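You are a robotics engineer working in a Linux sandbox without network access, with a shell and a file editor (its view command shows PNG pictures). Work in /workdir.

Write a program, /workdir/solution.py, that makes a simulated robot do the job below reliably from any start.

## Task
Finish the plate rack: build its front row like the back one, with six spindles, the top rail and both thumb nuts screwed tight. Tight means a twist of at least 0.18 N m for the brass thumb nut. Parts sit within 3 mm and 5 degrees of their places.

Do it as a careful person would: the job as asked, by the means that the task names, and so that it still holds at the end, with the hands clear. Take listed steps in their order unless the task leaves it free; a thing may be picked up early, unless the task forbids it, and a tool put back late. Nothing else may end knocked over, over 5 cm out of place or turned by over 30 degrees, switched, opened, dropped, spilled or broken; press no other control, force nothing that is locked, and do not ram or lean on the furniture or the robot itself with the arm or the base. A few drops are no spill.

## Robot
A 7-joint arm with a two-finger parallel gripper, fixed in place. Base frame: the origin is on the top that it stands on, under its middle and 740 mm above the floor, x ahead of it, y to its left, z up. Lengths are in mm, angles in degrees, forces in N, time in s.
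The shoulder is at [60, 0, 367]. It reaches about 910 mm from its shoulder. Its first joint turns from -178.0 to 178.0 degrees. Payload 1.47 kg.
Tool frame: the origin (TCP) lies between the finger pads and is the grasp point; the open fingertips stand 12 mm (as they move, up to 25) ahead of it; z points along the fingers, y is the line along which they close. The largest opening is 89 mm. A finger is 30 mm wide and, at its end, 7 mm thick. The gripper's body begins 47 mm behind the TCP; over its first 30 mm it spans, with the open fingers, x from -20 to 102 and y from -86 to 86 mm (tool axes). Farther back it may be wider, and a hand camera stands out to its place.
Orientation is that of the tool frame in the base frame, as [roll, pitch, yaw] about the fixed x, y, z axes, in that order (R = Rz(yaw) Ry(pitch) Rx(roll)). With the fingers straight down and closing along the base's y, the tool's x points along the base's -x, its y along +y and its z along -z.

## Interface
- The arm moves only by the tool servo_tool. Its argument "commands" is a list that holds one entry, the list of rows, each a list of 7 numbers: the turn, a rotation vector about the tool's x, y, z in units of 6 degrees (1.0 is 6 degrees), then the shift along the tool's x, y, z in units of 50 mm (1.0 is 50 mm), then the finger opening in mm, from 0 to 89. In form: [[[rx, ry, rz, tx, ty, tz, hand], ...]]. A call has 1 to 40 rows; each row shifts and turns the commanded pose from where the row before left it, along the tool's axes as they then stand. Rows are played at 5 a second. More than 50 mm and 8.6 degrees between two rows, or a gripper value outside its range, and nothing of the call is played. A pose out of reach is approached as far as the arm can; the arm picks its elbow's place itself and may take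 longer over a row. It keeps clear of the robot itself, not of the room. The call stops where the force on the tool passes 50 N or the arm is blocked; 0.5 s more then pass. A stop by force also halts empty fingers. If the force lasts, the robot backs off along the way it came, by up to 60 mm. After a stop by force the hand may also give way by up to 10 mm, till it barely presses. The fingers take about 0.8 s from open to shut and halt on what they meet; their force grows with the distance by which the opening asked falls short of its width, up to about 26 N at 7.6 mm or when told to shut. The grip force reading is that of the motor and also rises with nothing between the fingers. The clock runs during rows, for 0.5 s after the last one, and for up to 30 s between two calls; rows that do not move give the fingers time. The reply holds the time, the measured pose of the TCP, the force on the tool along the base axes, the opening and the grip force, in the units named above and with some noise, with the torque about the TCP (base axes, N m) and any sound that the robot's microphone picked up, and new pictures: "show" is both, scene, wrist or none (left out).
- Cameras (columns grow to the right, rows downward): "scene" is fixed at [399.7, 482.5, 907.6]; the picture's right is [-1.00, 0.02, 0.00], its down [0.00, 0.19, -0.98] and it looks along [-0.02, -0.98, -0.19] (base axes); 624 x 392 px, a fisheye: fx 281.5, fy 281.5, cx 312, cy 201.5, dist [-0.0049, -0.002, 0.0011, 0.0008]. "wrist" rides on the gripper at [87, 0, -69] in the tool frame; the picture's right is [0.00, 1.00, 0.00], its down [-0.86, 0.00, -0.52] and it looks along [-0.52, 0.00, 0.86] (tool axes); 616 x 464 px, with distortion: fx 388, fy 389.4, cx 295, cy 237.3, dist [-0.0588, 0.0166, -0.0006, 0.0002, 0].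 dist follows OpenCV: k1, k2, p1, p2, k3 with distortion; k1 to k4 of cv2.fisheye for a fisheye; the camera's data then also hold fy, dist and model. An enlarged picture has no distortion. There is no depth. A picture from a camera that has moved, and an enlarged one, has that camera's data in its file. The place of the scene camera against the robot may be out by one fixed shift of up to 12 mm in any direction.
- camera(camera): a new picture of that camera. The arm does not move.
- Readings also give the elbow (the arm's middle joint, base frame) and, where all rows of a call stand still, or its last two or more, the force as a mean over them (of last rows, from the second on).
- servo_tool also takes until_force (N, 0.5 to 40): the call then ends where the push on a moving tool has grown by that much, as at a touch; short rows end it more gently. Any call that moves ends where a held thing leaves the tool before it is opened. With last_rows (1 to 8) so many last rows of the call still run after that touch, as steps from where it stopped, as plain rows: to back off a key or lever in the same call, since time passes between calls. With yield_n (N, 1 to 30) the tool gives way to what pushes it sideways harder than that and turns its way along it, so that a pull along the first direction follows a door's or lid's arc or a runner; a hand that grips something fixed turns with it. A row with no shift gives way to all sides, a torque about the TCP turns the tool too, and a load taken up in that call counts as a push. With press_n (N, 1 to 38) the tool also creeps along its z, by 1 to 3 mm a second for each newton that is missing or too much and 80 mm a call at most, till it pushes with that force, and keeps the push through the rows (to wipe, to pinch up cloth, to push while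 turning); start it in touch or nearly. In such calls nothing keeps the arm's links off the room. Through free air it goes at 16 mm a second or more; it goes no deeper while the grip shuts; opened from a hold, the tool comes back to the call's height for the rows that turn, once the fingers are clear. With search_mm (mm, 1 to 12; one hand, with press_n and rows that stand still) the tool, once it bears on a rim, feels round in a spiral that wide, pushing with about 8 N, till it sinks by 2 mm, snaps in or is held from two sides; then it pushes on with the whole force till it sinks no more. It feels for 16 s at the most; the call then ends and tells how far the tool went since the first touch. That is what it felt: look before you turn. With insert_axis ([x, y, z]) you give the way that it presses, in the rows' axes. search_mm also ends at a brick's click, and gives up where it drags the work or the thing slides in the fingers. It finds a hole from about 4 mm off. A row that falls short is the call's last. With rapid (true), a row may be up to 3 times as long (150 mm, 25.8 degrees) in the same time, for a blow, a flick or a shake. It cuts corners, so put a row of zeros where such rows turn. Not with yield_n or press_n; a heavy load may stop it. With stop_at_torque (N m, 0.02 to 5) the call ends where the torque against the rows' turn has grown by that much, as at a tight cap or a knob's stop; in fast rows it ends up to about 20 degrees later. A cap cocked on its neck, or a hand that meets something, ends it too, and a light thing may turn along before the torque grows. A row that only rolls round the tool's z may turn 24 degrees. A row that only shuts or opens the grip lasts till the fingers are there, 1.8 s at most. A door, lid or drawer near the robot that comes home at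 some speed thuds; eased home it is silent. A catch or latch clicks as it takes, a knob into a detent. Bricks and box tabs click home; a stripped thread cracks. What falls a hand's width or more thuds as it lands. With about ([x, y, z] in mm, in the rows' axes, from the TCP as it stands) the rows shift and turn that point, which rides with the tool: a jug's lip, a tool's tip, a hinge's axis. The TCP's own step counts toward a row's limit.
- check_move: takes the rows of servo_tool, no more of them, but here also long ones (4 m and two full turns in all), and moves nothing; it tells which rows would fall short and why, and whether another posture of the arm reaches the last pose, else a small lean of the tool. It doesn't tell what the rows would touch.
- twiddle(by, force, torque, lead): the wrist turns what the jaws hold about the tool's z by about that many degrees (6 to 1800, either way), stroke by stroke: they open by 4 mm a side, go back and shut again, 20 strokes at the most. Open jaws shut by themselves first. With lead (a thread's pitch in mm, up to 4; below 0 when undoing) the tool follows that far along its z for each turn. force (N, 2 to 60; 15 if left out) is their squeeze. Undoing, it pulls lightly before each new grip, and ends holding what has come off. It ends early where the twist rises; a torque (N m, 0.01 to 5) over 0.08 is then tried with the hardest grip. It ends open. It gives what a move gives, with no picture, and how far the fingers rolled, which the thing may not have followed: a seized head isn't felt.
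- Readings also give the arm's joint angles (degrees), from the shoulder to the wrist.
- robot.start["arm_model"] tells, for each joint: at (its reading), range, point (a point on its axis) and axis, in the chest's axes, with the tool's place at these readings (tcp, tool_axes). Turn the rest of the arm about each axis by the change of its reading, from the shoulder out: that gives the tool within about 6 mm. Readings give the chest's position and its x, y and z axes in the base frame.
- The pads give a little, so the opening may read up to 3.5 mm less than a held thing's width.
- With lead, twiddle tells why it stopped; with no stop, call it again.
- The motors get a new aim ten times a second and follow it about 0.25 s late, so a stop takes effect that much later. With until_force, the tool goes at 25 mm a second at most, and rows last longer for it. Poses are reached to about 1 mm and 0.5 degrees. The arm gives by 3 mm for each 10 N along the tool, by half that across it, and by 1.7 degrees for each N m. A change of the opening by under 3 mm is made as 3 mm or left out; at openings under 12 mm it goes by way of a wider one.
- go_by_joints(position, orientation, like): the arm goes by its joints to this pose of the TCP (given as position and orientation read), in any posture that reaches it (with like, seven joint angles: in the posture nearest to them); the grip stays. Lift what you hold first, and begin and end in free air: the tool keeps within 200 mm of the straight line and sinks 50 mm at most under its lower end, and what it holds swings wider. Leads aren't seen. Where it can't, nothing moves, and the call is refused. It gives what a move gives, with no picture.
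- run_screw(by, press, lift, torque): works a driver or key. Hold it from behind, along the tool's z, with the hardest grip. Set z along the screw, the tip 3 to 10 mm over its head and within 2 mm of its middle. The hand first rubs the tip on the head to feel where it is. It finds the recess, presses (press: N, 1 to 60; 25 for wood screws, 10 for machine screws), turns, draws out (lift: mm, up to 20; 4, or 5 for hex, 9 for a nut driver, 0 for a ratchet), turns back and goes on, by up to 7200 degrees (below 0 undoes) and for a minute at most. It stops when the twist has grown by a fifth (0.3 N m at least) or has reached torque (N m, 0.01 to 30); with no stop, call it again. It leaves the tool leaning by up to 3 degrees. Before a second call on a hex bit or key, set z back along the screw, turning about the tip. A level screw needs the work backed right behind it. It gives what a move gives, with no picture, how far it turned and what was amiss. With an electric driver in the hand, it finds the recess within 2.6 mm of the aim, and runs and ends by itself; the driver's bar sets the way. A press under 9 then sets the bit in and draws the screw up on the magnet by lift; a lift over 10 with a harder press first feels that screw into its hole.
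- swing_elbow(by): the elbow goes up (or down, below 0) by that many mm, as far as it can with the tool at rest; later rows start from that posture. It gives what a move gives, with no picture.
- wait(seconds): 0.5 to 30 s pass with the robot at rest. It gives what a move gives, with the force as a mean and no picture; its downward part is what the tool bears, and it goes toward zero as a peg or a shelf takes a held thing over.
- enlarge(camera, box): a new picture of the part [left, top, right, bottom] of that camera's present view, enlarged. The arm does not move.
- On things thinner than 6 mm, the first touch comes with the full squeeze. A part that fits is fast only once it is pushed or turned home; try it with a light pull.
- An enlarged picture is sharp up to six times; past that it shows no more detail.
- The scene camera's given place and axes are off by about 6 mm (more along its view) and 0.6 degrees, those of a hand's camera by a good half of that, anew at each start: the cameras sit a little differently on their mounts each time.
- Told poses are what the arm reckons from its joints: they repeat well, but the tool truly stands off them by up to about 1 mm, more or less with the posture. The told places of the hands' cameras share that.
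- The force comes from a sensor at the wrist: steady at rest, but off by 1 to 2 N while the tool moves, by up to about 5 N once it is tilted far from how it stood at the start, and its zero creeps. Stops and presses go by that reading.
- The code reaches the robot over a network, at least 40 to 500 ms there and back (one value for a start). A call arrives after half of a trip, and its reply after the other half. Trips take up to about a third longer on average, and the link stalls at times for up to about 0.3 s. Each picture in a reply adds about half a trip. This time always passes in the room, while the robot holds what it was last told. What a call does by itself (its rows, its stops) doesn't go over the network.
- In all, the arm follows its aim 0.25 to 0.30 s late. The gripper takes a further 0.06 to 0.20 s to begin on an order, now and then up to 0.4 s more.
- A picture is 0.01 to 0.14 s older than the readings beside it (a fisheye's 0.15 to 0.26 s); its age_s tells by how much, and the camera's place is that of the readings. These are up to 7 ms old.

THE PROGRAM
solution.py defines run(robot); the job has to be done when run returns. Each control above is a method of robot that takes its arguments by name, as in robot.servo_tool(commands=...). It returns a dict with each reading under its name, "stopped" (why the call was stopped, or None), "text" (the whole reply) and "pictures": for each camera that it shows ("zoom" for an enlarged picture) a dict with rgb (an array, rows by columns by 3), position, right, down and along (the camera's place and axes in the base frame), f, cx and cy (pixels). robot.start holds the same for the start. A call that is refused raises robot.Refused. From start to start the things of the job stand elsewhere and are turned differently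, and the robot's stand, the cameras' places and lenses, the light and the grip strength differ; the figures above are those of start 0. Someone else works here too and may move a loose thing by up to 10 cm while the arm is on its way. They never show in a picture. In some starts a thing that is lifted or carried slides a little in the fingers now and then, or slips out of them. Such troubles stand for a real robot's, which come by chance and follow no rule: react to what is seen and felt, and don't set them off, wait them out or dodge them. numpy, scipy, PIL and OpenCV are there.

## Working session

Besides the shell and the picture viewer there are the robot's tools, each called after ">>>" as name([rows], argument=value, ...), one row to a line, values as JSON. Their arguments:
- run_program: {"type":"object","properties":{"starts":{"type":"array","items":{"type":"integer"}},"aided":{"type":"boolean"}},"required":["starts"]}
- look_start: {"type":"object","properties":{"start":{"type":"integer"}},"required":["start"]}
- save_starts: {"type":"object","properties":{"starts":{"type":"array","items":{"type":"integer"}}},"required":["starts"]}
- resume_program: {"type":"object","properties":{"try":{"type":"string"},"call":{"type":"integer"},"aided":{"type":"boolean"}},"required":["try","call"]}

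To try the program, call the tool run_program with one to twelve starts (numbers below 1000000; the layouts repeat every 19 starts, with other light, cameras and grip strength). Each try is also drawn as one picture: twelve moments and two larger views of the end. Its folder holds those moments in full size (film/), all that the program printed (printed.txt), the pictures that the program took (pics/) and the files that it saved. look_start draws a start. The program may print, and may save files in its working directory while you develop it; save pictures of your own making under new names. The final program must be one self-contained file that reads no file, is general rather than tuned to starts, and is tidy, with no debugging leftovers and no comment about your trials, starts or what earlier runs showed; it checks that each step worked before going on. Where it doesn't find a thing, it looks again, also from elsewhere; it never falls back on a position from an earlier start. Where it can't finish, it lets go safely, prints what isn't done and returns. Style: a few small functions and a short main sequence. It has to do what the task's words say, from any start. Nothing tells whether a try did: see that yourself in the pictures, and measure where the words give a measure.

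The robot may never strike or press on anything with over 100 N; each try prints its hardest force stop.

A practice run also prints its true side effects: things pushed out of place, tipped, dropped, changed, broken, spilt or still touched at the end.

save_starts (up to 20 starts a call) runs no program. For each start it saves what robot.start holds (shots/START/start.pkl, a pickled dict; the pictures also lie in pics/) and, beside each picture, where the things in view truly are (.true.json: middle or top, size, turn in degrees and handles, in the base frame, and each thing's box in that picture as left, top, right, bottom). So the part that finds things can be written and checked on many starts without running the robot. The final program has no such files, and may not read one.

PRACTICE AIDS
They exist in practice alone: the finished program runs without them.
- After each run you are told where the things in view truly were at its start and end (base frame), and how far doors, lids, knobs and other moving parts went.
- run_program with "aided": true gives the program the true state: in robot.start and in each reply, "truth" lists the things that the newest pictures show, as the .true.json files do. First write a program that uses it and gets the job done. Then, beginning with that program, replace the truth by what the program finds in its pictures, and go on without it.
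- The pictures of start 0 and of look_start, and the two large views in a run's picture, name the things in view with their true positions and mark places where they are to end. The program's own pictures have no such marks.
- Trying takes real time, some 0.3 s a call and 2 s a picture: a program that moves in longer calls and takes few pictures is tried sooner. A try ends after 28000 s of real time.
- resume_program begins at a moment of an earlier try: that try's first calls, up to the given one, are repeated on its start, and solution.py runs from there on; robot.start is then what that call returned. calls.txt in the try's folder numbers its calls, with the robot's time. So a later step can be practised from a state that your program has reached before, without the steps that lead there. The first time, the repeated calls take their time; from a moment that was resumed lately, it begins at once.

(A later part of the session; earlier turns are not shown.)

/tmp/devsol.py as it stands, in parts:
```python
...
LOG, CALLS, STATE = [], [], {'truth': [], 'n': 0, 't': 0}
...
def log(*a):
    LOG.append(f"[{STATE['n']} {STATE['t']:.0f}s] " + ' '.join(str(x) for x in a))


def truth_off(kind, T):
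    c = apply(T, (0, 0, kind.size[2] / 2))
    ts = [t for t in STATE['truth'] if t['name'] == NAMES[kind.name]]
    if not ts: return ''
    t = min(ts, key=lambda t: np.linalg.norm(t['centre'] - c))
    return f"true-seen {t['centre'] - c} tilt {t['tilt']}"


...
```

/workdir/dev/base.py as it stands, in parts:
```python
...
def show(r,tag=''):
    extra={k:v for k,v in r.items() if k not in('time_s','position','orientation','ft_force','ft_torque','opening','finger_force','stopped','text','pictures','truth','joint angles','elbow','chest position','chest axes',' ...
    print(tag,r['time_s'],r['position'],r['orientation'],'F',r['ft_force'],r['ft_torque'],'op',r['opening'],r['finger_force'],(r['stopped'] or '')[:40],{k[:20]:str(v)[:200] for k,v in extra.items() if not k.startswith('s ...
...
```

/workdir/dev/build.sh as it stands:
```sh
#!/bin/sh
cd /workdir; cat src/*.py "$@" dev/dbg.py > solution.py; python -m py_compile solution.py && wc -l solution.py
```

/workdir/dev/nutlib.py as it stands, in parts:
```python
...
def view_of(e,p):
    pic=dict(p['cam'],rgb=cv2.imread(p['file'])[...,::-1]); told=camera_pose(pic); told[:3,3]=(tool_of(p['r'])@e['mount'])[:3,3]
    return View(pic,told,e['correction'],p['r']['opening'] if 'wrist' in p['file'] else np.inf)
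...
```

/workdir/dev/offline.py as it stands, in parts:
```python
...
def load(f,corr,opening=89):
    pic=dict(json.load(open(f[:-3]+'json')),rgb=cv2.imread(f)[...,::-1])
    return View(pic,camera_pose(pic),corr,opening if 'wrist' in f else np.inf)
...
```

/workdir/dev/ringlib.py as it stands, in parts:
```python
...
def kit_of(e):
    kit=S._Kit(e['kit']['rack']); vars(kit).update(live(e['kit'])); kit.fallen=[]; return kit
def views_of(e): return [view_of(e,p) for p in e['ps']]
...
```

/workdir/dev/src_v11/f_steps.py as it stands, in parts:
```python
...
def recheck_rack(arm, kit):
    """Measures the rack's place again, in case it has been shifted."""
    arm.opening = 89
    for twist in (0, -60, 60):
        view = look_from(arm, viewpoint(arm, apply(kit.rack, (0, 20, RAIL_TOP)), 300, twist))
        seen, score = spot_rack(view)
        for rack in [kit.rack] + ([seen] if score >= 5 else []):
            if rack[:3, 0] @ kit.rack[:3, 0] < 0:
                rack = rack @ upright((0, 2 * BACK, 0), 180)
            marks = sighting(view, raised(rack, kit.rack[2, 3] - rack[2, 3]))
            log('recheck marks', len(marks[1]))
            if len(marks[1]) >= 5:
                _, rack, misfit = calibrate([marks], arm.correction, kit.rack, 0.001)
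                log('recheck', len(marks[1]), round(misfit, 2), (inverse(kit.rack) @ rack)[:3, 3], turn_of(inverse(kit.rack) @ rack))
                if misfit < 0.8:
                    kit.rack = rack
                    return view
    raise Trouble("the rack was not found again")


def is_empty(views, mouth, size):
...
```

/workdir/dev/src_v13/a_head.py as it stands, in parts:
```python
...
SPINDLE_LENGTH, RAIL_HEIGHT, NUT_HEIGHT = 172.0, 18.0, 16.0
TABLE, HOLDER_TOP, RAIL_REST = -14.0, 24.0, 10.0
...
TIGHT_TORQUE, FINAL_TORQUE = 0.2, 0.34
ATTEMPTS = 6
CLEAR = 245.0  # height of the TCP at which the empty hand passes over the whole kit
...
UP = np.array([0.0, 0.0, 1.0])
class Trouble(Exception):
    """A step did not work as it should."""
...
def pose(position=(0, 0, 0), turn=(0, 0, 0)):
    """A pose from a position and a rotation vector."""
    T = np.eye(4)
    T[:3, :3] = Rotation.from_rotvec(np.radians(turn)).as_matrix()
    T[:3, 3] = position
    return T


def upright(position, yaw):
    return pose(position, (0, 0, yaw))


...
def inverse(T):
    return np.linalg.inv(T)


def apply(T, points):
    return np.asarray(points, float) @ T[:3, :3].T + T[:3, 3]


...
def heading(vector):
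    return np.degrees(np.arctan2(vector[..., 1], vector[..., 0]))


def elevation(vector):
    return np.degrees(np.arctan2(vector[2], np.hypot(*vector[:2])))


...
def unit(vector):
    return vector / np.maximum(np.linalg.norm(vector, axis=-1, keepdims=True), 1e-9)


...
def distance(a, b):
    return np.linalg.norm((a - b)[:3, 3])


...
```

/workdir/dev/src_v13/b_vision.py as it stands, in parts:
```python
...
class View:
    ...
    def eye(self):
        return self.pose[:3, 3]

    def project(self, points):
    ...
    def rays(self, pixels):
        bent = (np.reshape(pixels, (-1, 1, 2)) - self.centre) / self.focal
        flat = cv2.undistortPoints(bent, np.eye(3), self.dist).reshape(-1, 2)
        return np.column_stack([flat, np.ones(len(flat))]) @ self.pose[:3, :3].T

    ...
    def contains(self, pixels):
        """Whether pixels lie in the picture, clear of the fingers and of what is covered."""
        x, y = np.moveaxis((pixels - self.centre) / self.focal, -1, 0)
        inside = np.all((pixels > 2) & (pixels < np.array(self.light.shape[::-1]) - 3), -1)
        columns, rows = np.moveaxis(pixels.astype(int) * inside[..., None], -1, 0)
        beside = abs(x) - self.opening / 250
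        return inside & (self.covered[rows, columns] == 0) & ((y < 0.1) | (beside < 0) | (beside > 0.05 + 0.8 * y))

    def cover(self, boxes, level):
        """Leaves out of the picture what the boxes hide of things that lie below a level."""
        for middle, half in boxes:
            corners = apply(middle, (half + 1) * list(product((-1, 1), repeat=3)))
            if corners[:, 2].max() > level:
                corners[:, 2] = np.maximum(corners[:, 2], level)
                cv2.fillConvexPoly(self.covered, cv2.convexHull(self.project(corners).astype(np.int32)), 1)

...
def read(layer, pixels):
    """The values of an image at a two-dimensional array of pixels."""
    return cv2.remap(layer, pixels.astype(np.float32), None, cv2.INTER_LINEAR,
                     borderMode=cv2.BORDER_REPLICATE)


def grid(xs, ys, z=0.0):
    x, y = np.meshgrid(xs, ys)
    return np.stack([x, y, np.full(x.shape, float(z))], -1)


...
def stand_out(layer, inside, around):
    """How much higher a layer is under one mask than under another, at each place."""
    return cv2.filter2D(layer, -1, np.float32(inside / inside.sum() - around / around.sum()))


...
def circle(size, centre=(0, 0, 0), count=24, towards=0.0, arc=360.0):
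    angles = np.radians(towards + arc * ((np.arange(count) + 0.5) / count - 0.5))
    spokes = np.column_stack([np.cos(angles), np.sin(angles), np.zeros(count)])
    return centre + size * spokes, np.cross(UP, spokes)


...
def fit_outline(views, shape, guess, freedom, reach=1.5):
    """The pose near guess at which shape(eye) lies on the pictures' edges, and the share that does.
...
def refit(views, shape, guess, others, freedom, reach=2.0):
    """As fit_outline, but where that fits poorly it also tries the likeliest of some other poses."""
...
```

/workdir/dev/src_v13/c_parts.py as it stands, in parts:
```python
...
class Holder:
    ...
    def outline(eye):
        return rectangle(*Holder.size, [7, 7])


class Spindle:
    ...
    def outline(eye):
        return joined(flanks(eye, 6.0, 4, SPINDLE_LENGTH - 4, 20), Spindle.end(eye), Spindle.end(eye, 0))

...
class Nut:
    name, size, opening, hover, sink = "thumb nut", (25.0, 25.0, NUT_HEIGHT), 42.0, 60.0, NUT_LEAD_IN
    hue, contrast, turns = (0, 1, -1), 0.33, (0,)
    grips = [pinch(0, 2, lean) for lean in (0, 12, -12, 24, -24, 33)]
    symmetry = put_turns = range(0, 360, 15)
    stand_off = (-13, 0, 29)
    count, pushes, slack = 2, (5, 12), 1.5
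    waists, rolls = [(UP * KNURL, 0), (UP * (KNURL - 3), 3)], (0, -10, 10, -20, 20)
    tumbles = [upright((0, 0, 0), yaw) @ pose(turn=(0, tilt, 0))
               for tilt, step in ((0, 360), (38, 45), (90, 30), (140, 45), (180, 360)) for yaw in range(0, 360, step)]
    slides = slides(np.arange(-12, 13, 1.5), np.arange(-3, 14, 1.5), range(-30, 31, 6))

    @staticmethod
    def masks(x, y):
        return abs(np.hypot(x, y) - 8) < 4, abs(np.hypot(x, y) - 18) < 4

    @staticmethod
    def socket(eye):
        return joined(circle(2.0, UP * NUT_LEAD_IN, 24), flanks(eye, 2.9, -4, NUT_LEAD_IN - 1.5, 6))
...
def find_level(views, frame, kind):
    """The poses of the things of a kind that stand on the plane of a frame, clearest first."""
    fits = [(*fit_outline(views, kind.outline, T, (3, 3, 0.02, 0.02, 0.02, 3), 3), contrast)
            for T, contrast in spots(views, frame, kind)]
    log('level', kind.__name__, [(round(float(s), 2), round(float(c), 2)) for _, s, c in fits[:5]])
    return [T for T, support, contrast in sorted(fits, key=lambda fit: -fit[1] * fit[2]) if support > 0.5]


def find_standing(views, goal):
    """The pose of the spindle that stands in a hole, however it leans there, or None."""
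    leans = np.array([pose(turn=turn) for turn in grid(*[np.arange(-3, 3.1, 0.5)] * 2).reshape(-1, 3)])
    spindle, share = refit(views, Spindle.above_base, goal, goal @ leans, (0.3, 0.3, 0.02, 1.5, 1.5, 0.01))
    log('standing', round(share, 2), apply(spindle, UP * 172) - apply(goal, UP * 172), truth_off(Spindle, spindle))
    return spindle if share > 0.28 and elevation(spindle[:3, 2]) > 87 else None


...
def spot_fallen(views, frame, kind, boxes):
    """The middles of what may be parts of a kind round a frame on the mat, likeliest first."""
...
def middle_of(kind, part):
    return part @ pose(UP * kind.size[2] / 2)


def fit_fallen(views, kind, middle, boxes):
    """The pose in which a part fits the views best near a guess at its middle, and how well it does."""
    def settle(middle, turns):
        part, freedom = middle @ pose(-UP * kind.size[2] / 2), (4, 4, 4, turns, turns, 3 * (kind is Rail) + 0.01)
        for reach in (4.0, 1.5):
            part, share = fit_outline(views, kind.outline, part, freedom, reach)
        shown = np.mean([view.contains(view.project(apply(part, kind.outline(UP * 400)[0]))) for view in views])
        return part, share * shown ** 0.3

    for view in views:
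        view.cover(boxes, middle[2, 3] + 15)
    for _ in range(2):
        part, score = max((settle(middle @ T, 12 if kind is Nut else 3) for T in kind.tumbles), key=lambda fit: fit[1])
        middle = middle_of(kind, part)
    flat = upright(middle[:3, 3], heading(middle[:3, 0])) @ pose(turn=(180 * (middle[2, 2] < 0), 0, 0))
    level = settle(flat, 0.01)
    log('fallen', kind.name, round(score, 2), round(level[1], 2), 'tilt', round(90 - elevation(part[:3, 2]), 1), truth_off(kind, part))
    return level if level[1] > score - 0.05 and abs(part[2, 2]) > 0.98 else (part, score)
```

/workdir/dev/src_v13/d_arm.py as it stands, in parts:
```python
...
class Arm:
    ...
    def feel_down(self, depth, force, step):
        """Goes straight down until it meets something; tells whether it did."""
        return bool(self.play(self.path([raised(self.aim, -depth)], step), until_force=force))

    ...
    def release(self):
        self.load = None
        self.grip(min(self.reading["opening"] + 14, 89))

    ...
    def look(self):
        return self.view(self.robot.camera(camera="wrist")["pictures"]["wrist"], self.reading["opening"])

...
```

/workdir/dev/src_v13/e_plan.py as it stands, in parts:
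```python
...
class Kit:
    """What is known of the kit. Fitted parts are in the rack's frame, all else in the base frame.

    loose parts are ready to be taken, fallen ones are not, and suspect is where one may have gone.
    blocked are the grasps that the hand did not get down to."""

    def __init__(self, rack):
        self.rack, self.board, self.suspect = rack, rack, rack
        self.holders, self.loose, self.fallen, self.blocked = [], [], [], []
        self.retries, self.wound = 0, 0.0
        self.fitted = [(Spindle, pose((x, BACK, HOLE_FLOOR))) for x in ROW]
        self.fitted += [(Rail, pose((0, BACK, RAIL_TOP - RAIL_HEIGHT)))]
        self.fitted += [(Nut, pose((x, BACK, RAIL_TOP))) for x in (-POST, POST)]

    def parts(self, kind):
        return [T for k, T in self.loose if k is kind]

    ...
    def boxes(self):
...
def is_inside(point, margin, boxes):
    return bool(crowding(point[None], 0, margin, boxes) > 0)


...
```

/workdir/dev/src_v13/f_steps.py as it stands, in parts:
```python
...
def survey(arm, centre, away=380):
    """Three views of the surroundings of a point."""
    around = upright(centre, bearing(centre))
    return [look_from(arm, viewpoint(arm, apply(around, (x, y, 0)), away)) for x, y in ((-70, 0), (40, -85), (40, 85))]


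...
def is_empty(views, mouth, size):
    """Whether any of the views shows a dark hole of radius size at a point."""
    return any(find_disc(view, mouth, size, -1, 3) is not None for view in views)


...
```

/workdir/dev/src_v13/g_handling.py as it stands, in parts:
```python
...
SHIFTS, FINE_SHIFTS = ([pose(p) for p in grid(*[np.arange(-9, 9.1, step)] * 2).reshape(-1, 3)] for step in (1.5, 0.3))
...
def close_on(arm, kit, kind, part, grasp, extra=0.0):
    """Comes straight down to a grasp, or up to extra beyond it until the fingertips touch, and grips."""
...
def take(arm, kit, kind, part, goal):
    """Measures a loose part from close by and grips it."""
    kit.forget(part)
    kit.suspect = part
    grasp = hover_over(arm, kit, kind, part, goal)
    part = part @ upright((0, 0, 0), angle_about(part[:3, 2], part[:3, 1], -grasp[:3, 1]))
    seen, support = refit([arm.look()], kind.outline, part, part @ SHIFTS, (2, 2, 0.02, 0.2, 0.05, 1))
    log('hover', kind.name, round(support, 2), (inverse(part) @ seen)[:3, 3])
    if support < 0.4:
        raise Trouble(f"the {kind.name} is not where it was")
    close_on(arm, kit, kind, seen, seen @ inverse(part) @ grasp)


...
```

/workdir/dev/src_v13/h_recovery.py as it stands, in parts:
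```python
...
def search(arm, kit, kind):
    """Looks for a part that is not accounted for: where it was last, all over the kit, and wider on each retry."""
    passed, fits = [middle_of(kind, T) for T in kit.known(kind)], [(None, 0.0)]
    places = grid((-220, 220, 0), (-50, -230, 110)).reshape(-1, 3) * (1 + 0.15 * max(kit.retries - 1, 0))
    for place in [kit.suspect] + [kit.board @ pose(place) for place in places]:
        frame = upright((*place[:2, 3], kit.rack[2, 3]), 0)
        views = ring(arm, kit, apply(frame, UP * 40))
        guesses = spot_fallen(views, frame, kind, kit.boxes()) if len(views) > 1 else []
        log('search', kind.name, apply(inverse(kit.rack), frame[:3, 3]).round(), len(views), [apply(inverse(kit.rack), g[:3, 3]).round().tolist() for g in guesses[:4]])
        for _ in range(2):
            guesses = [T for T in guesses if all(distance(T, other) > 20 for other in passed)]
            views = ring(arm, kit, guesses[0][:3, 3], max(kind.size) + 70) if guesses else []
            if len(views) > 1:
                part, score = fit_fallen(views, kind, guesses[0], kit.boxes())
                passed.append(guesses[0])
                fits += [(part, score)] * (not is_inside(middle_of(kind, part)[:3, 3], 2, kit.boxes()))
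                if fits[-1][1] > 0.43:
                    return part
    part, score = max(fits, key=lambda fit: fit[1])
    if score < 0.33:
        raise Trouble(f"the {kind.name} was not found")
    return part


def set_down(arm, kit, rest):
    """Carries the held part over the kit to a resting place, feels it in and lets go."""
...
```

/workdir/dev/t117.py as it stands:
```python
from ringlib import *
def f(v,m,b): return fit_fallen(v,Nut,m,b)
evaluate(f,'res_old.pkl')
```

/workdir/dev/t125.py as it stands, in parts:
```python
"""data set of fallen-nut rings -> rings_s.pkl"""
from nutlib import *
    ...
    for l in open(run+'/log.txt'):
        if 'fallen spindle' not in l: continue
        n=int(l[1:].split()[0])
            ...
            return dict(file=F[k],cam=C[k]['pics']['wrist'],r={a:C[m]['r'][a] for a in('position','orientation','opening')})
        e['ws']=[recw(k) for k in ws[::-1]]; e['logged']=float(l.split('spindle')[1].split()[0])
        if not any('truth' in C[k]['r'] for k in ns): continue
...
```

```bash
cd /workdir && python - <<'EOF'
import re
def sub(f,a,b):
    s=open(f).read(); assert s.count(a)==1,(f,a,s.count(a)); open(f,'w').write(s.replace(a,b))
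C='src/c_parts.py'
sub(C,'''    tumbles = [upright((0, 0, 0), yaw) @ pose(turn=(0, tilt, 0))
               for tilt, step in ((0, 360), (38, 45), (90, 30), (140, 45), (180, 360)) for yaw in range(0, 360, step)]
''','''    tumbles = [upright((0, 0, 0), yaw) @ pose(turn=(0, tilt, 0)) for tilt in np.linspace(0, 180, 9)
               for yaw in np.linspace(0, 360, 1 + int(17 * np.sin(np.radians(tilt))), endpoint=False)]
    cylinders = [np.vstack([circle(size, UP * z)[0] for z in ends]) for size, ends in ((12.5, (5, 16)), (7.5, (0, 5)))]
    face = np.array([circle(size, UP * NUT_HEIGHT)[0] for size in (5.5, 7, 8.5, 10)])
''')
s=open(C).read(); i=s.index('def fit_fallen(')
s=s[:i]+'''def share_shown(view, kind, part):
    return view.contains(view.project(apply(part, kind.outline(UP * 400)[0]))).mean()


def fit_fallen(views, kind, middle, boxes):
    """The pose in which a part fits the views best near a guess at its middle, and how well it does."""
    def settle(middle, turns):
        part, freedom = middle @ pose(-UP * kind.size[2] / 2), (4, 4, 4, turns, turns, 3 * (kind is Rail) + 0.01)
        for reach in (4.0, 1.5):
            part, share = fit_outline(views, kind.outline, part, freedom, reach)
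        return part, share * np.mean([share_shown(view, kind, part) for view in views]) ** 0.3

    if kind is Nut:
        return fit_fallen_nut(views, middle, boxes)
    for view in views:
        view.cover(boxes, middle[2, 3] + 15)
    for _ in range(2):
        part, score = max((settle(middle @ T, 3) for T in kind.tumbles), key=lambda fit: fit[1])
        middle = middle_of(kind, part)
    flat = upright(middle[:3, 3], heading(middle[:3, 0])) @ pose(turn=(180 * (middle[2, 2] < 0), 0, 0))
    level = settle(flat, 0.01)
    log('fallen', kind.name, round(score, 2), round(level[1], 2), 'tilt', round(90 - elevation(part[:3, 2]), 1), truth_off(kind, part))
    return level if level[1] > score - 0.05 and abs(part[2, 2]) > 0.98 else (part, score)


def brass_match(views, nuts, shifts):
    """How well a nut's silhouette matches the brass in the views, for each of its poses and each shift."""
    scores, rounding = np.zeros((len(nuts), *shifts.shape[:2])), cv2.getStructuringElement(cv2.MORPH_ELLIPSE, (7, 7))
    for view in views:
        scale = view.scale(nuts[0][:3, 3])
        brass = np.minimum(view.tint @ np.float32(Nut.hue), 0.9)
        brass = cv2.resize(brass, None, fx=1 / scale, fy=1 / scale, interpolation=cv2.INTER_AREA)
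        for score, nut in zip(scores, nuts):
            middle, inside = middle_of(Nut, nut)[:3, 3], np.zeros((41, 41), np.uint8)
            for points in Nut.cylinders:
                corners = (view.project(apply(nut, points)) - view.project(middle)) / scale + 20
                cv2.fillConvexPoly(inside, cv2.convexHull(np.int32(16 * corners)), 1, shift=4)
            contrast = stand_out(brass, inside, cv2.dilate(inside, rounding) - inside)
            score += read(contrast, (view.project(middle + shifts) + 0.5) / scale - 0.5)
    return scores.reshape(len(nuts), -1) / len(views)


def face_shading(views, nut):
    """How unevenly lit a nut's plain face is; it is, where the pose is wrong and the boss stands there."""
    spreads = []
    for view in views:
        pixels = view.project(apply(nut, Nut.face))
        light = read(view.light, pixels)[view.contains(pixels)]
        if len(light) > 30 and elevation(apply(inverse(nut), view.eye)) > 25:
            spreads.append(min(np.mean(abs(light - np.median(light))), 0.2))
    return np.mean(spreads or [0])


def fit_fallen_nut(views, middle, boxes):
    """As fit_fallen: the colour tells about where and how the nut lies, and the edges settle it."""
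    def settle(nut, turns, bonus):
        for reach in (2.5, 1.2):
            nut, _ = fit_outline(views, Nut.outline, nut, (3, 3, 3, turns, turns, 0.01), reach)
        shown = [share_shown(view, Nut, nut) + 1e-6 for view in views]
        shares = [fit_outline([view], Nut.outline, nut, (1, 1, 1, 0.01, 0.01, 0.01), 1.2)[1] for view in views]
        edges = np.average(shares, weights=shown) * np.mean(shown) ** 0.3
        colour = brass_match(views, [nut], np.zeros((1, 1, 3)))[0, 0]
        return edges + colour - face_shading(views, nut) + bonus, nut, edges * min(colour / 0.35, 1)

    span = np.arange(-24, 25, 1.5)
    shifts, nuts = np.concatenate([grid(span, span, z) for z in span]), middle @ Nut.tumbles @ pose(-UP * 8)
    matches = brass_match(views, nuts, shifts)
    nuts = [pose(shifts.reshape(-1, 3)[np.argmax(match)]) @ nut for match, nut in zip(matches, nuts)]
    likeliest = np.argsort(-matches.max(1))[:18]
    for view in views:
        view.cover(boxes, middle_of(Nut, nuts[likeliest[0]])[2, 3] + 15)
    fits = [settle(nuts[k], 10, 0) for k in (*likeliest, 0, -1)] + [settle(nuts[k], 0.01, 0.05) for k in (0, -1)]
    log('fallen thumb nut', *[(round(f[2], 2), round(f[0], 2), 'tilt', round(90 - elevation(f[1][:3, 2]), 1), truth_off(Nut, f[1])) for f in sorted(fits, key=lambda fit: -fit[0])[:1]][0])
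    return max(fits, key=lambda fit: fit[0])[1:]
'''
open(C,'w').write(s)
G='src/g_handling.py'
sub(G,'''    seen, support = refit([arm.look()], kind.outline, part, part @ SHIFTS, (2, 2, 0.02, 0.2, 0.05, 1))
''','''    shape = Spindle.above_base if kind is Spindle else kind.outline
    seen, support = refit([arm.look()], shape, part, part @ SHIFTS, (2, 2, 0.02, 0.2, 0.05, 1))
''')
sub(G,'    if support < 0.4:\n','    if support < 0.35:\n')
sub('src/a_head.py','ATTEMPTS = 6','ATTEMPTS = 10')
EOF
sed -n 50,101p src/f_steps.py; sed -n 40,90p src/h_recovery.py; cat /tmp/bash_jobs.1000/e5841561faa2/stdout
```

```text
            return Kit(rack)
    raise Trouble("the rack was not seen clearly")


def recheck_rack(arm, kit):
    """Measures the rack's place again; if it has been shifted far, the rest of the kit is looked for anew."""
    arm.opening = 89
    for twist in (0, -60, 60):
        view = look_from(arm, viewpoint(arm, apply(kit.rack, (0, 20, RAIL_TOP)), 300, twist))
        seen, score = spot_rack(view)
        for rack in [kit.rack] + ([seen] if score >= 5 else []):
            if rack[:3, 0] @ kit.rack[:3, 0] < 0:
                rack = rack @ upright((0, 2 * BACK, 0), 180)
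            marks = sighting(view, raised(rack, kit.rack[2, 3] - rack[2, 3]))
            log('recheck marks', len(marks[1]))
            if len(marks[1]) >= 5:
                _, rack, misfit = calibrate([marks], arm.correction, kit.rack, 0.001)
                log('recheck', len(marks[1]), round(misfit, 2), (inverse(kit.rack) @ rack)[:3, 3], turn_of(inverse(kit.rack) @ rack))
                if misfit < 0.8:
                    shift, kit.rack = distance(rack, kit.rack), rack
                    if shift > 10:
                        take_stock(arm, kit)
                    return
    raise Trouble("the rack was not found again")


def is_empty(views, mouth, size):
    """Whether any of the views shows a dark hole of radius size at a point."""
    return any(find_disc(view, mouth, size, -1, 3) is not None for view in views)


def take_stock(arm, kit):
    """Finds the holders, the spindles in them, the rail and the nuts."""
    holders, loose, all_views = [], [], []
    for side in (-1, 1):
        middle = kit.rack @ pose((side * 220, -40, 0))
        views = survey(arm, apply(middle, UP * 60))
        found = [T for T in find_level(views, middle, Holder)
                 if np.all(abs((inverse(middle) @ T)[:2, 3]) < (65, 150))][:3]
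        holders += found
        loose += [(Spindle, T.copy()) for T in found if not is_empty(views, apply(T, UP * HOLDER_TOP), 7)]
        loose += [(Nut, T) for T in find_level(views, middle, Nut)[:1]]
        all_views += views
    loose += [(Rail, T) for T in find_level(all_views, kit.rack @ pose((0, -100, RAIL_REST)), Rail)[:1]]
    log('stock', len(holders), [(k.name[:3], *apply(inverse(kit.rack), T[:3, 3]).round().tolist()) for k, T in loose])
    if len(holders) < 6:
        raise Trouble("the spindles' holders were not found")
    left, right = np.reshape([T[:3, 3] for T in holders], (2, 3, 3)).mean(1)
    kit.board = upright((*(left + right)[:2] / 2, kit.rack[2, 3]), heading(right - left)) @ pose((0, 5, 0))
    kit.holders, kit.loose = holders, loose


    """Carries the held part over the kit to a resting place, feels it in and lets go."""
    kind, kit.suspect = arm.load, rest
    arm.move(*transfer(kit, kind, arm.aim, arm.bringing(rest)), step=20)
    seated = any(lower_into(arm, rest @ pose((*probe, 0)), HOLDER_TOP) for probe in PROBES[1:])
    arm.release()
    rise(arm, kit)
    if seated and elevation(rest[:3, 2]) > 89:
        kit.loose.append((kind, rest))


def set_right(arm, kit, kind, part):
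    """Picks a fallen part up and sets it down more upright."""
    arm.grip(kind.size[1] + {Rail: 4, Nut: 8, Spindle: 11}[kind])
    frame, grasp, rest = choose_regrasp(arm, kit, kind, part)
    arm.move(*column(kit, grasp)[::-1], raised(grasp, 25))
    close_on(arm, kit, kind, frame, grasp, 1.5)
    set_down(arm, kit, rest)


def recover(arm, kit, kind, goal):
    """Finds a missing part and, if need be, regrasps it until it can be taken to its goal."""
    for _ in range(7):
        kit.fallen = [entry for entry in kit.fallen if entry[0] is not kind]
        part = kit.suspect = search(arm, kit, kind)
        stands = elevation(part[:3, 2]) > (55 if kind is Rail else 82)
        if stands and choose_grasp(arm, kit, kind, part, goal) is not None:
            return part
        try:
            set_right(arm, kit, kind, part)
        except Trouble:
            kit.fallen.append((kind, part))
            raise
        if not kit.lacks(kind):
            return kit.parts(kind)[-1]
    raise Trouble(f"the {kind.name} does not stay upright")


def let_go(arm, kit):
    """Frees the hand after a trouble: what it holds goes back to where it came from."""
    if arm.opening == 0:
        kit.suspect = arm.tool
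    try:
        if arm.load:
            set_down(arm, kit, arm.origin)
    except Trouble as trouble:
        print(f"While putting a part back, {trouble}.")
    if arm.opening == 0:
        arm.release()
    rise(arm, kit)


179 93
{'name': 'maple spindle', 'centre': [347.0, 324.0, 110.0], 'size': [12.0, 12.0, 172.0], 'yaw': -98.0, 'tilt': 21, 'foot_top_z': [27.0, 194.0]}
[ 0.7   1.49  2.11 16.3  30.08 37.4 ]
[(0, 24), (10, 2), (20, 8), (90, 55), (100, 1), (170, 1), (180, 2)]
```

```bash
cd /workdir && python - <<'EOF'
def sub(f,a,b):
    s=open(f).read(); assert s.count(a)==1,(f,a,s.count(a)); open(f,'w').write(s.replace(a,b))
F='src/f_steps.py'
sub(F,'''    """Measures the rack's place again; if it has been shifted far, the rest of the kit is looked for anew."""''',
'''    """Measures the rack's place again and, if it has been shifted, that of the board as well."""''')
sub(F,'''                    shift, kit.rack = distance(rack, kit.rack), rack
                    if shift > 10:
                        take_stock(arm, kit)
                    return
''','''                    kit.rack = rack
                    if any(distance(rack @ inverse(kit.surveyed) @ T, T) > 5 for T in kit.holders):
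                        follow_board(arm, kit)
                    return
''')
s=open(F).read(); i=s.index('def take_stock(')
s=s[:i]+'''def survey_end(arm, kit, side):
    """A frame beside one end of the rack, views of it, and the holders that they show."""
    middle = kit.rack @ pose((side * 220, -40, 0))
    views = survey(arm, apply(middle, UP * 60))
    found = [T for T in find_level(views, middle, Holder) if np.all(abs((inverse(middle) @ T)[:2, 3]) < (65, 150))]
    return middle, views, found[:3]


def take_stock(arm, kit):
    """Finds the holders, the spindles in them, the rail and the nuts."""
    holders, loose, all_views = [], [], []
    for side in (-1, 1):
        middle, views, found = survey_end(arm, kit, side)
        holders += found
        loose += [(Spindle, T.copy()) for T in found if not is_empty(views, apply(T, UP * HOLDER_TOP), 7)]
        loose += [(Nut, T) for T in find_level(views, middle, Nut)[:1]]
        all_views += views
    loose += [(Rail, T) for T in find_level(all_views, kit.rack @ pose((0, -100, RAIL_REST)), Rail)[:1]]
    log('stock', len(holders), [(k.name[:3], *apply(inverse(kit.rack), T[:3, 3]).round().tolist()) for k, T in loose])
    if len(holders) < 6:
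        raise Trouble("the spindles' holders were not found")
    left, right = np.reshape([T[:3, 3] for T in holders], (2, 3, 3)).mean(1)
    kit.board = upright((*(left + right)[:2] / 2, kit.rack[2, 3]), heading(right - left)) @ pose((0, 5, 0))
    kit.holders, kit.loose, kit.surveyed = holders, loose, kit.rack


def follow_board(arm, kit):
    """Tells by the holders how far the board has moved, and with it the loose parts."""
    carried, kit.surveyed = kit.rack @ inverse(kit.surveyed), kit.rack
    seen = [T for side in (-1, 1) for T in survey_end(arm, kit, side)[2]]
    pairs = [(a[:3, 3], b[:3, 3]) for a in kit.holders for b in seen if distance(carried @ a, b) < 30]
    if len(pairs) < 3:
        raise Trouble("the spindles' holders were not found")
    old, new = np.swapaxes(pairs, 0, 1)
    turn = np.angle(np.vdot((old - old.mean(0)) @ (1, 1j, 0), new @ (1, 1j, 0)), deg=True)
    moved = upright(new.mean(0), turn) @ pose(-old.mean(0))
    log('BOARD', len(pairs), (inverse(kit.board) @ moved @ kit.board)[:3, 3], round(turn, 2), np.abs(apply(moved, old) - new).max().round(1))
    kit.board, kit.holders = moved @ kit.board, [moved @ T for T in kit.holders]
    kit.loose = [(kind, moved @ T) for kind, T in kit.loose]
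'''
open(F,'w').write(s)
E='src/e_plan.py'
sub(E,'''    blocked are the grasps that the hand did not get down to."""''','''    blocked are the grasps that did not work, and surveyed is where the rack stood when the board was measured."""''')
sub(E,"self.rack, self.board, self.suspect = rack, rack, rack","self.rack = self.board = self.surveyed = self.suspect = rack")
H='src/h_recovery.py'
sub(H,'''    close_on(arm, kit, kind, frame, grasp, 1.5)
    set_down(arm, kit, rest)
''','''    close_on(arm, kit, kind, frame, grasp, 1.5)
    if arm.feel_down(-8, 6, 2):
        kit.blocked.append(grasp)
        arm.release()
        raise Trouble(f"the {kind.name} does not come free")
    set_down(arm, kit, rest)
''')
sub('src/d_arm.py','''"""Goes straight down until it meets something; tells whether it did."""''','''"""Goes straight down (up, if depth is below 0) until it meets something; tells whether it did."""''')
EOF
cat /tmp/bash_jobs.1000/e5841561faa2/stdout
```

```text
179 93
{'name': 'maple spindle', 'centre': [347.0, 324.0, 110.0], 'size': [12.0, 12.0, 172.0], 'yaw': -98.0, 'tilt': 21, 'foot_top_z': [27.0, 194.0]}
[ 0.7   1.49  2.11 16.3  30.08 37.4 ]
[(0, 24), (10, 2), (20, 8), (90, 55), (100, 1), (170, 1), (180, 2)]
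```

```bash
cat /tmp/bash_jobs.1000/e5841561faa2/stdout; cd /workdir; sh dev/build.sh; cd dev; sed -i 's/res_old/res_new/' t117.py; (OMP_NUM_THREADS=1 timeout 3000 python t117.py > /tmp/t117.txt 2>&1 &) 
```

```text
179 93
{'name': 'maple spindle', 'centre': [347.0, 324.0, 110.0], 'size': [12.0, 12.0, 172.0], 'yaw': -98.0, 'tilt': 21, 'foot_top_z': [27.0, 194.0]}
[ 0.7   1.49  2.11 16.3  30.08 37.4 ]
[(0, 24), (10, 2), (20, 8), (90, 55), (100, 1), (170, 1), (180, 2)]
true 72
   52 042/134:517 [0.4  0.47 0.2 ] [0.59 0.59 0.61] 2 2 [ 65. -60.  92.]
   54 042/134:738 [0.41 0.46 0.35] [0.59 0.6  0.62] 2 0 [ 63. -60.  91.]
   56 042/134:828 [0.42 0.46 0.26] [0.58 0.59 0.64] 2 3 [ 59. -62.  91.]
   58 042/134:1051 [0.42 0.55 0.27] [0.59 0.6  0.63] 2 3 [249. 101.  87.]
   71 042/134:1371 [0.42 0.49 0.18] [0.58 0.6  0.62] 2 2 [ 62. -62.  91.]
   61 042/134:1126 [0.43 0.5  0.17] [0.58 0.6  0.62] 2 2 [ 62. -62.  92.]
   142 048/157:104 [0.43 0.49 0.25] [0.42 0.42 0.44] 1 0 [-239.   -5.   87.]
   175 061/232:733 [0.44 0.55 0.28] [0.48 0.48 0.62] 3 0 [240. -75.  86.]
   74 046/157:133 [0.44 0.53 0.32] [0.46 0.47 0.51] 1 90 [-121.    9.   30.]
   2 031/100:215 [0.44 0.5  0.24] [0.42 0.43 0.47] 1 2 [ 20. -58.  91.]
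   168 061/232:486 [0.44 0.53 0.3 ] [0.46 0.51 0.59] 2 89 [167. -28.  31.]
   140 046/157:3338 [0.45 0.55 0.16] [0.46 0.48 0.52] 1 90 [-121.    8.   29.]
   32 042/125:169 [0.46 0.47 0.22] [0.51 0.52 0.54] 2 2 [-23. -58.  92.]
   106 046/157:1703 [0.47 0.53 0.28] [0.45 0.47 0.53] 1 90 [-121.    8.   29.]
   85 046/157:647 [0.47 0.53 0.28] [0.45 0.47 0.5 ] 1 90 [-121.    9.   29.]
   55 042/134:753 [0.47 0.51 0.23] [0.59 0.6  0.62] 2 0 [233.  70.  88.]
   141 048/157:34 [0.48 0.54 0.28] [0.46 0.47 0.51] 1 90 [-121.    9.   28.]
   152 061/227:645 [0.48 0.52 0.34] [0.88 0.88 0.9 ] 1 19 [ 48. -45. 105.]
   111 046/157:1971 [0.48 0.51 0.29] [0.45 0.47 0.52] 1 90 [-121.    9.   29.]
   133 046/157:2937 [0.49 0.52 0.28] [0.45 0.47 0.52] 1 90 [-121.    8.   28.]
   125 046/157:2500 [0.49 0.52 0.28] [0.45 0.47 0.53] 1 90 [-121.    9.   29.]
   151 061/227:599 [0.5  0.52 0.31] [0.87 0.89 0.9 ] 2 19 [ 48. -46. 103.]
false 75
   59 042/134:1066 [0.4  0.48 0.19] [0.59 0.6  0.61] 25 3 [249. 100. 110.]
   104 046/157:1631 [0.37 0.38 0.15] [0.46 0.48 0.52] 12 80 [-122.    9.   41.]
   13 031/102:400 [0.36 0.33 0.18] [0.66 0.67 0.68] 99 83 [306. -77. -11.]
   118 046/157:2190 [0.35 0.35 0.16] [0.43 0.45 0.53] 99 86 [-205.  132.    5.]
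   117 046/157:2177 [0.35 0.36 0.16] [-0.12 -0.12 -0.11] 99 82 [-285.   39.    6.]
   4 031/100:260 [0.35 0.32 0.17] [0.37 0.38 0.39] 99 84 [-202.  136.   -8.]
   12 031/102:387 [0.34 0.32 0.23] [0.49 0.67 0.79] 99 87 [ 304. -108.   -5.]
   83 046/157:591 [0.33 0.37 0.17] [-0.12 -0.11 -0.1 ] 99 82 [-285.   40.    5.]
   33 042/125:182 [0.32 0.31 0.17] [-0.07 -0.05 -0.02] 99 81 [-279. -140.    8.]
   50 042/134:472 [0.32 0.32 0.21] [-0.09 -0.05  0.  ] 99 83 [-413.  108.   -3.]
   84 046/157:604 [0.3  0.35 0.15] [0.44 0.46 0.48] 20 76 [-124.   10.   48.]
   48 042/134:427 [0.3  0.3  0.19] [0.02 0.03 0.04] 99 90 [ 286. -106.   13.]
   173 061/232:681 [0.3  0.32 0.18] [-0.    0.01  0.03] 99 89 [285.  37.  13.]
   109 046/157:1834 [0.29 0.28 0.15] [0.44 0.46 0.51] 10 87 [-130.    5.   31.]
   92 046/157:879 [0.29 0.35 0.16] [0.44 0.46 0.48] 24 72 [-125.   10.   52.]
   68 042/134:1294 [0.29 0.29 0.2 ] [-0.09 -0.04 -0.  ] 99 85 [-408.  112.    3.]
   78 046/157:321 [0.28 0.33 0.17] [0.45 0.47 0.5 ] 13 79 [-124.    9.   41.]
   172 061/232:666 [0.27 0.31 0.26] [-0.04 -0.03  0.01] 99 90 [-286. -102.   16.]
   77 046/157:277 [0.27 0.25 0.16] [0.42 0.45 0.48] 21 78 [-139.    2.   38.]
   69 042/134:1325 [0.27 0.26 0.23] [0.05 0.07 0.16] 27 19 [275. 107.  92.]
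   86 046/157:686 [0.27 0.27 0.15] [-0.06 -0.03  0.04] 38 28 [266.  93.  86.]
   124 046/157:2409 [0.26 0.26 0.15] [0.42 0.46 0.5 ] 19 81 [-139.    3.   33.]
1901 solution.py
```

```bash
cd /workdir && python - <<'EOF'
def sub(f,a,b):
    s=open(f).read(); assert s.count(a)==1,(f,a,s.count(a)); open(f,'w').write(s.replace(a,b))
C='src/c_parts.py'
s=open(C).read(); i=s.index('def share_shown('); j=s.index('def brass_match(')
s=s[:i]+'''def share_shown(views, kind, part):
    return np.array([view.contains(view.project(apply(part, kind.outline(UP * 400)[0]))).mean() for view in views])


def edge_match(views, kind, part):
    """The share of a part's outline that lies on edges, with each view allowed a small error of its own."""
    shown = share_shown(views, kind, part) + 1e-6
    shares = [fit_outline([view], kind.outline, part, (1, 1, 1, 0.3, 0.3, 0.01), 1.2)[1] for view in views]
    return np.average(shares, weights=shown) * shown.mean() ** 0.3


def fit_fallen(views, kind, middle, boxes):
    """The pose in which a part fits the views best near a guess at its middle, and how well it does."""
    def settle(middle, turns):
        part, freedom = middle @ pose(-UP * kind.size[2] / 2), (4, 4, 4, turns, turns, 3 * (kind is Rail) + 0.01)
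        for reach in (4.0, 1.5):
            part, share = fit_outline(views, kind.outline, part, freedom, reach)
        return part, share * share_shown(views, kind, part).mean() ** 0.3

    if kind is Nut:
        return fit_fallen_nut(views, middle, boxes)
    for view in views:
        view.cover(boxes, middle[2, 3] + 15)
    for _ in range(2):
        part, score = max((settle(middle @ T, 3) for T in kind.tumbles), key=lambda fit: fit[1])
        middle = middle_of(kind, part)
    flat = upright(middle[:3, 3], heading(middle[:3, 0])) @ pose(turn=(180 * (middle[2, 2] < 0), 0, 0))
    level, level_score = settle(flat, 0.01)
    part = level if level_score > score - 0.05 and abs(part[2, 2]) > 0.98 else part
    log('fallen', kind.name, round(edge_match(views, kind, part), 2), round(score, 2), 'tilt', round(90 - elevation(part[:3, 2]), 1), truth_off(kind, part))
    return part, edge_match(views, kind, part)


'''+s[j:]
open(C,'w').write(s)
sub(C,'''        shown = [share_shown(view, Nut, nut) + 1e-6 for view in views]
        shares = [fit_outline([view], Nut.outline, nut, (1, 1, 1, 0.01, 0.01, 0.01), 1.2)[1] for view in views]
        edges = np.average(shares, weights=shown) * np.mean(shown) ** 0.3
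        colour = brass_match(views, [nut], np.zeros((1, 1, 3)))[0, 0]
''','''        edges, colour = edge_match(views, Nut, nut), brass_match(views, [nut], np.zeros((1, 1, 3)))[0, 0]
''')
H='src/h_recovery.py'
sub(H,'''        log('search',''','''        if kind is Spindle and views:
            guesses[:0] = [middle_of(kind, T) for T in kit.holders if find_standing(views, T) is not None]
        log('search',''')
sub(H,'> 0.43','> 0.46'); sub(H,'< 0.33','< 0.41')
EOF
cd dev; sed -e "s/fallen spindle/fallen top rail/; s/maple spindle/walnut top rail/; s/rings_s.pkl/rings_r.pkl/; s/split('spindle')/split('rail')/" t125.py > t127.py; OMP_NUM_THREADS=1 python t127.py; sleep 420; cat /tmp/t117.txt
```

```text
196 102
{'name': 'walnut top rail', 'centre': [426.0, -195.0, 33.0], 'size': [330.0, 28.0, 18.0], 'yaw': 180.0, 'tilt': 0, 'foot_top_z': [24.0, 42.0]}
[ 2.4   6.86 14.52 24.93 30.06 37.29]
[(0, 48), (90, 42), (150, 5), (180, 7)]
```

```bash
cd /workdir/dev; cat > t128.py <<'EOF'
"""rails: acceptance score of real and false finds"""
from ringlib import *
RS=pickle.load(open('rings_r.pkl','rb'))
def one(k):
    e=RS[k]; kit=kit_of(e); boxes=kit.boxes(); ws=[view_of(e,p) for p in e['ws']]
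    if len(ws)<2: return None
    A=[];b=[]
    for v in ws:
        d=unit(v.rays(v.centre)[0]); P=np.eye(3)-np.outer(d,d); A.append(P); b.append(P@v.eye)
    c=np.linalg.lstsq(np.vstack(A),np.concatenate(b),rcond=None)[0]
    found=spot_fallen(ws,upright((*c[:2],kit.rack[2,3]),0),Rail,boxes)
    found=[g for g in found if np.linalg.norm(g[:3,3]-e['guess'])<45]
    if not found: return None
    T,s=fit_fallen(views_of(e),Rail,found[0],boxes); S.LOG.clear()
    m=middle_of(Rail,T)[:3,3]; t=e['truth']
    return dict(s=s,off=np.linalg.norm(m-t['centre']) if t else 99,inside=is_inside(m,2,boxes),tilt=90-elevation(T[:3,2]),tt=t and t['tilt'],name=e['name'],at=apply(inverse(kit.rack),m).round(),logged=e['logged'])
if __name__=='__main__':
    ks=[k for k in range(len(RS)) if k%3==0 or RS[k]['name']>'04' or (not RS[k]['truth'] and RS[k]['logged']>0.31)]
    with mp.Pool(2) as p: out=p.map(one,ks,1)
    ok=[(k,o) for k,o in zip(ks,out) if o]
    for lab,sel in(('true',[x for x in ok if x[1]['off']<8]),('false',[x for x in ok if x[1]['off']>=8 and not x[1]['inside']])):
        print(lab,len(sel)); sel.sort(key=lambda x:x[1]['s']*(1 if lab=='true' else -1))
        for k,o in sel[:10]: print('  ',k,o['name'],round(o['s'],2),o['logged'],round(o['off']),round(o['tilt']),o['tt'],o['at'])
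EOF
while pgrep -f t117.py >/dev/null; do sleep 5; done; cat /tmp/t117.txt; cd ..; sh dev/build.sh
```

```text
BAD 119 057/213:586 tilt 90 guess off 6.0 [0.68 3.66 0.29]
BAD 120 057/213:625 tilt 90 guess off 6.7 [0.72 4.36 0.18]
good 160 of 162 scores [0.41 0.47 0.64 0.78] err [[0.9321691529471388, 1.7539777786760335], [0.00014058840606878675, 1.435578215515939]] time 4.1
neg [(0.17, 87), (0.2, 243), (0.26, 101), (0.28, 105), (0.3, 91), (0.31, 96), (0.68, 113), (0.87, 168)]
1908 solution.py
```

```bash
cd /workdir/dev; cat exp_drop.py; time OMP_NUM_THREADS=1 timeout 570 python t128.py
```

```text
class Arm(Arm):
    """practice only: lets parts fall at random moments of their carry"""
    def __init__(s, robot):
        super().__init__(robot)
        s.rng = np.random.default_rng(int(abs(robot.start['pictures']['wrist']['f'] * 1e4)) + SEED)
        s.takes, s.countdown, s.was = {}, None, None
        s.plan = {Spindle: set(s.rng.choice(6, N_SPINDLE, replace=False)), Rail: {0} if s.rng.uniform() < P_RAIL else set(), Nut: set(s.rng.choice(3, N_NUT, replace=False))}

    def play(s, poses, **options):
        import sys
        f, who = sys._getframe(1), []
        while f: who.append(f.f_code.co_name); f = f.f_back
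        if s.load and s.was is not s.origin and 'set_right' not in who:
            s.was = s.origin
            n = s.takes[s.load] = s.takes.get(s.load, -1) + 1
            s.countdown = s.rng.uniform(LOW, {Spindle: 330, Rail: 260, Nut: 330}[s.load]) if n in s.plan[s.load] else None
        if s.load and s.countdown is not None and not options and 'set_down' not in who:
            gone = np.cumsum([distance(a, b) for a, b in zip([s.aim, *poses], poses)])
            k = int(np.searchsorted(gone, s.countdown))
            s.countdown -= gone[-1]
            if k < len(poses):
                s.countdown = None
                if k: super().play(poses[:k])
                kind = s.load
                s.opening = kind.size[1] + 4
                rest = poses[k:k + 3] + [poses[min(k + 2, len(poses) - 1)]] * 3
                super().play(rest)
                log('DROP', kind.name, apply(inverse(STATE['kit'].rack), s.tool[:3, 3]).round())
                s.opening = 0
                return super().play([s.aim] * 2 + poses[k + 3:])
        return super().play(poses, **options)


SEED, N_SPINDLE, P_RAIL, N_NUT, LOW = 0, 1, 0, 2, 130
real	9m30.016s
user	0m0.710s
sys	0m0.176s
```

```bash
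cd /workdir/dev; pkill -f t128.py; (OMP_NUM_THREADS=1 nohup python t128.py > /tmp/t128.txt 2>&1 &); sleep 8; cd ..; sh dev/build.sh dev/exp_drop.py
```

```text
1944 solution.py
```

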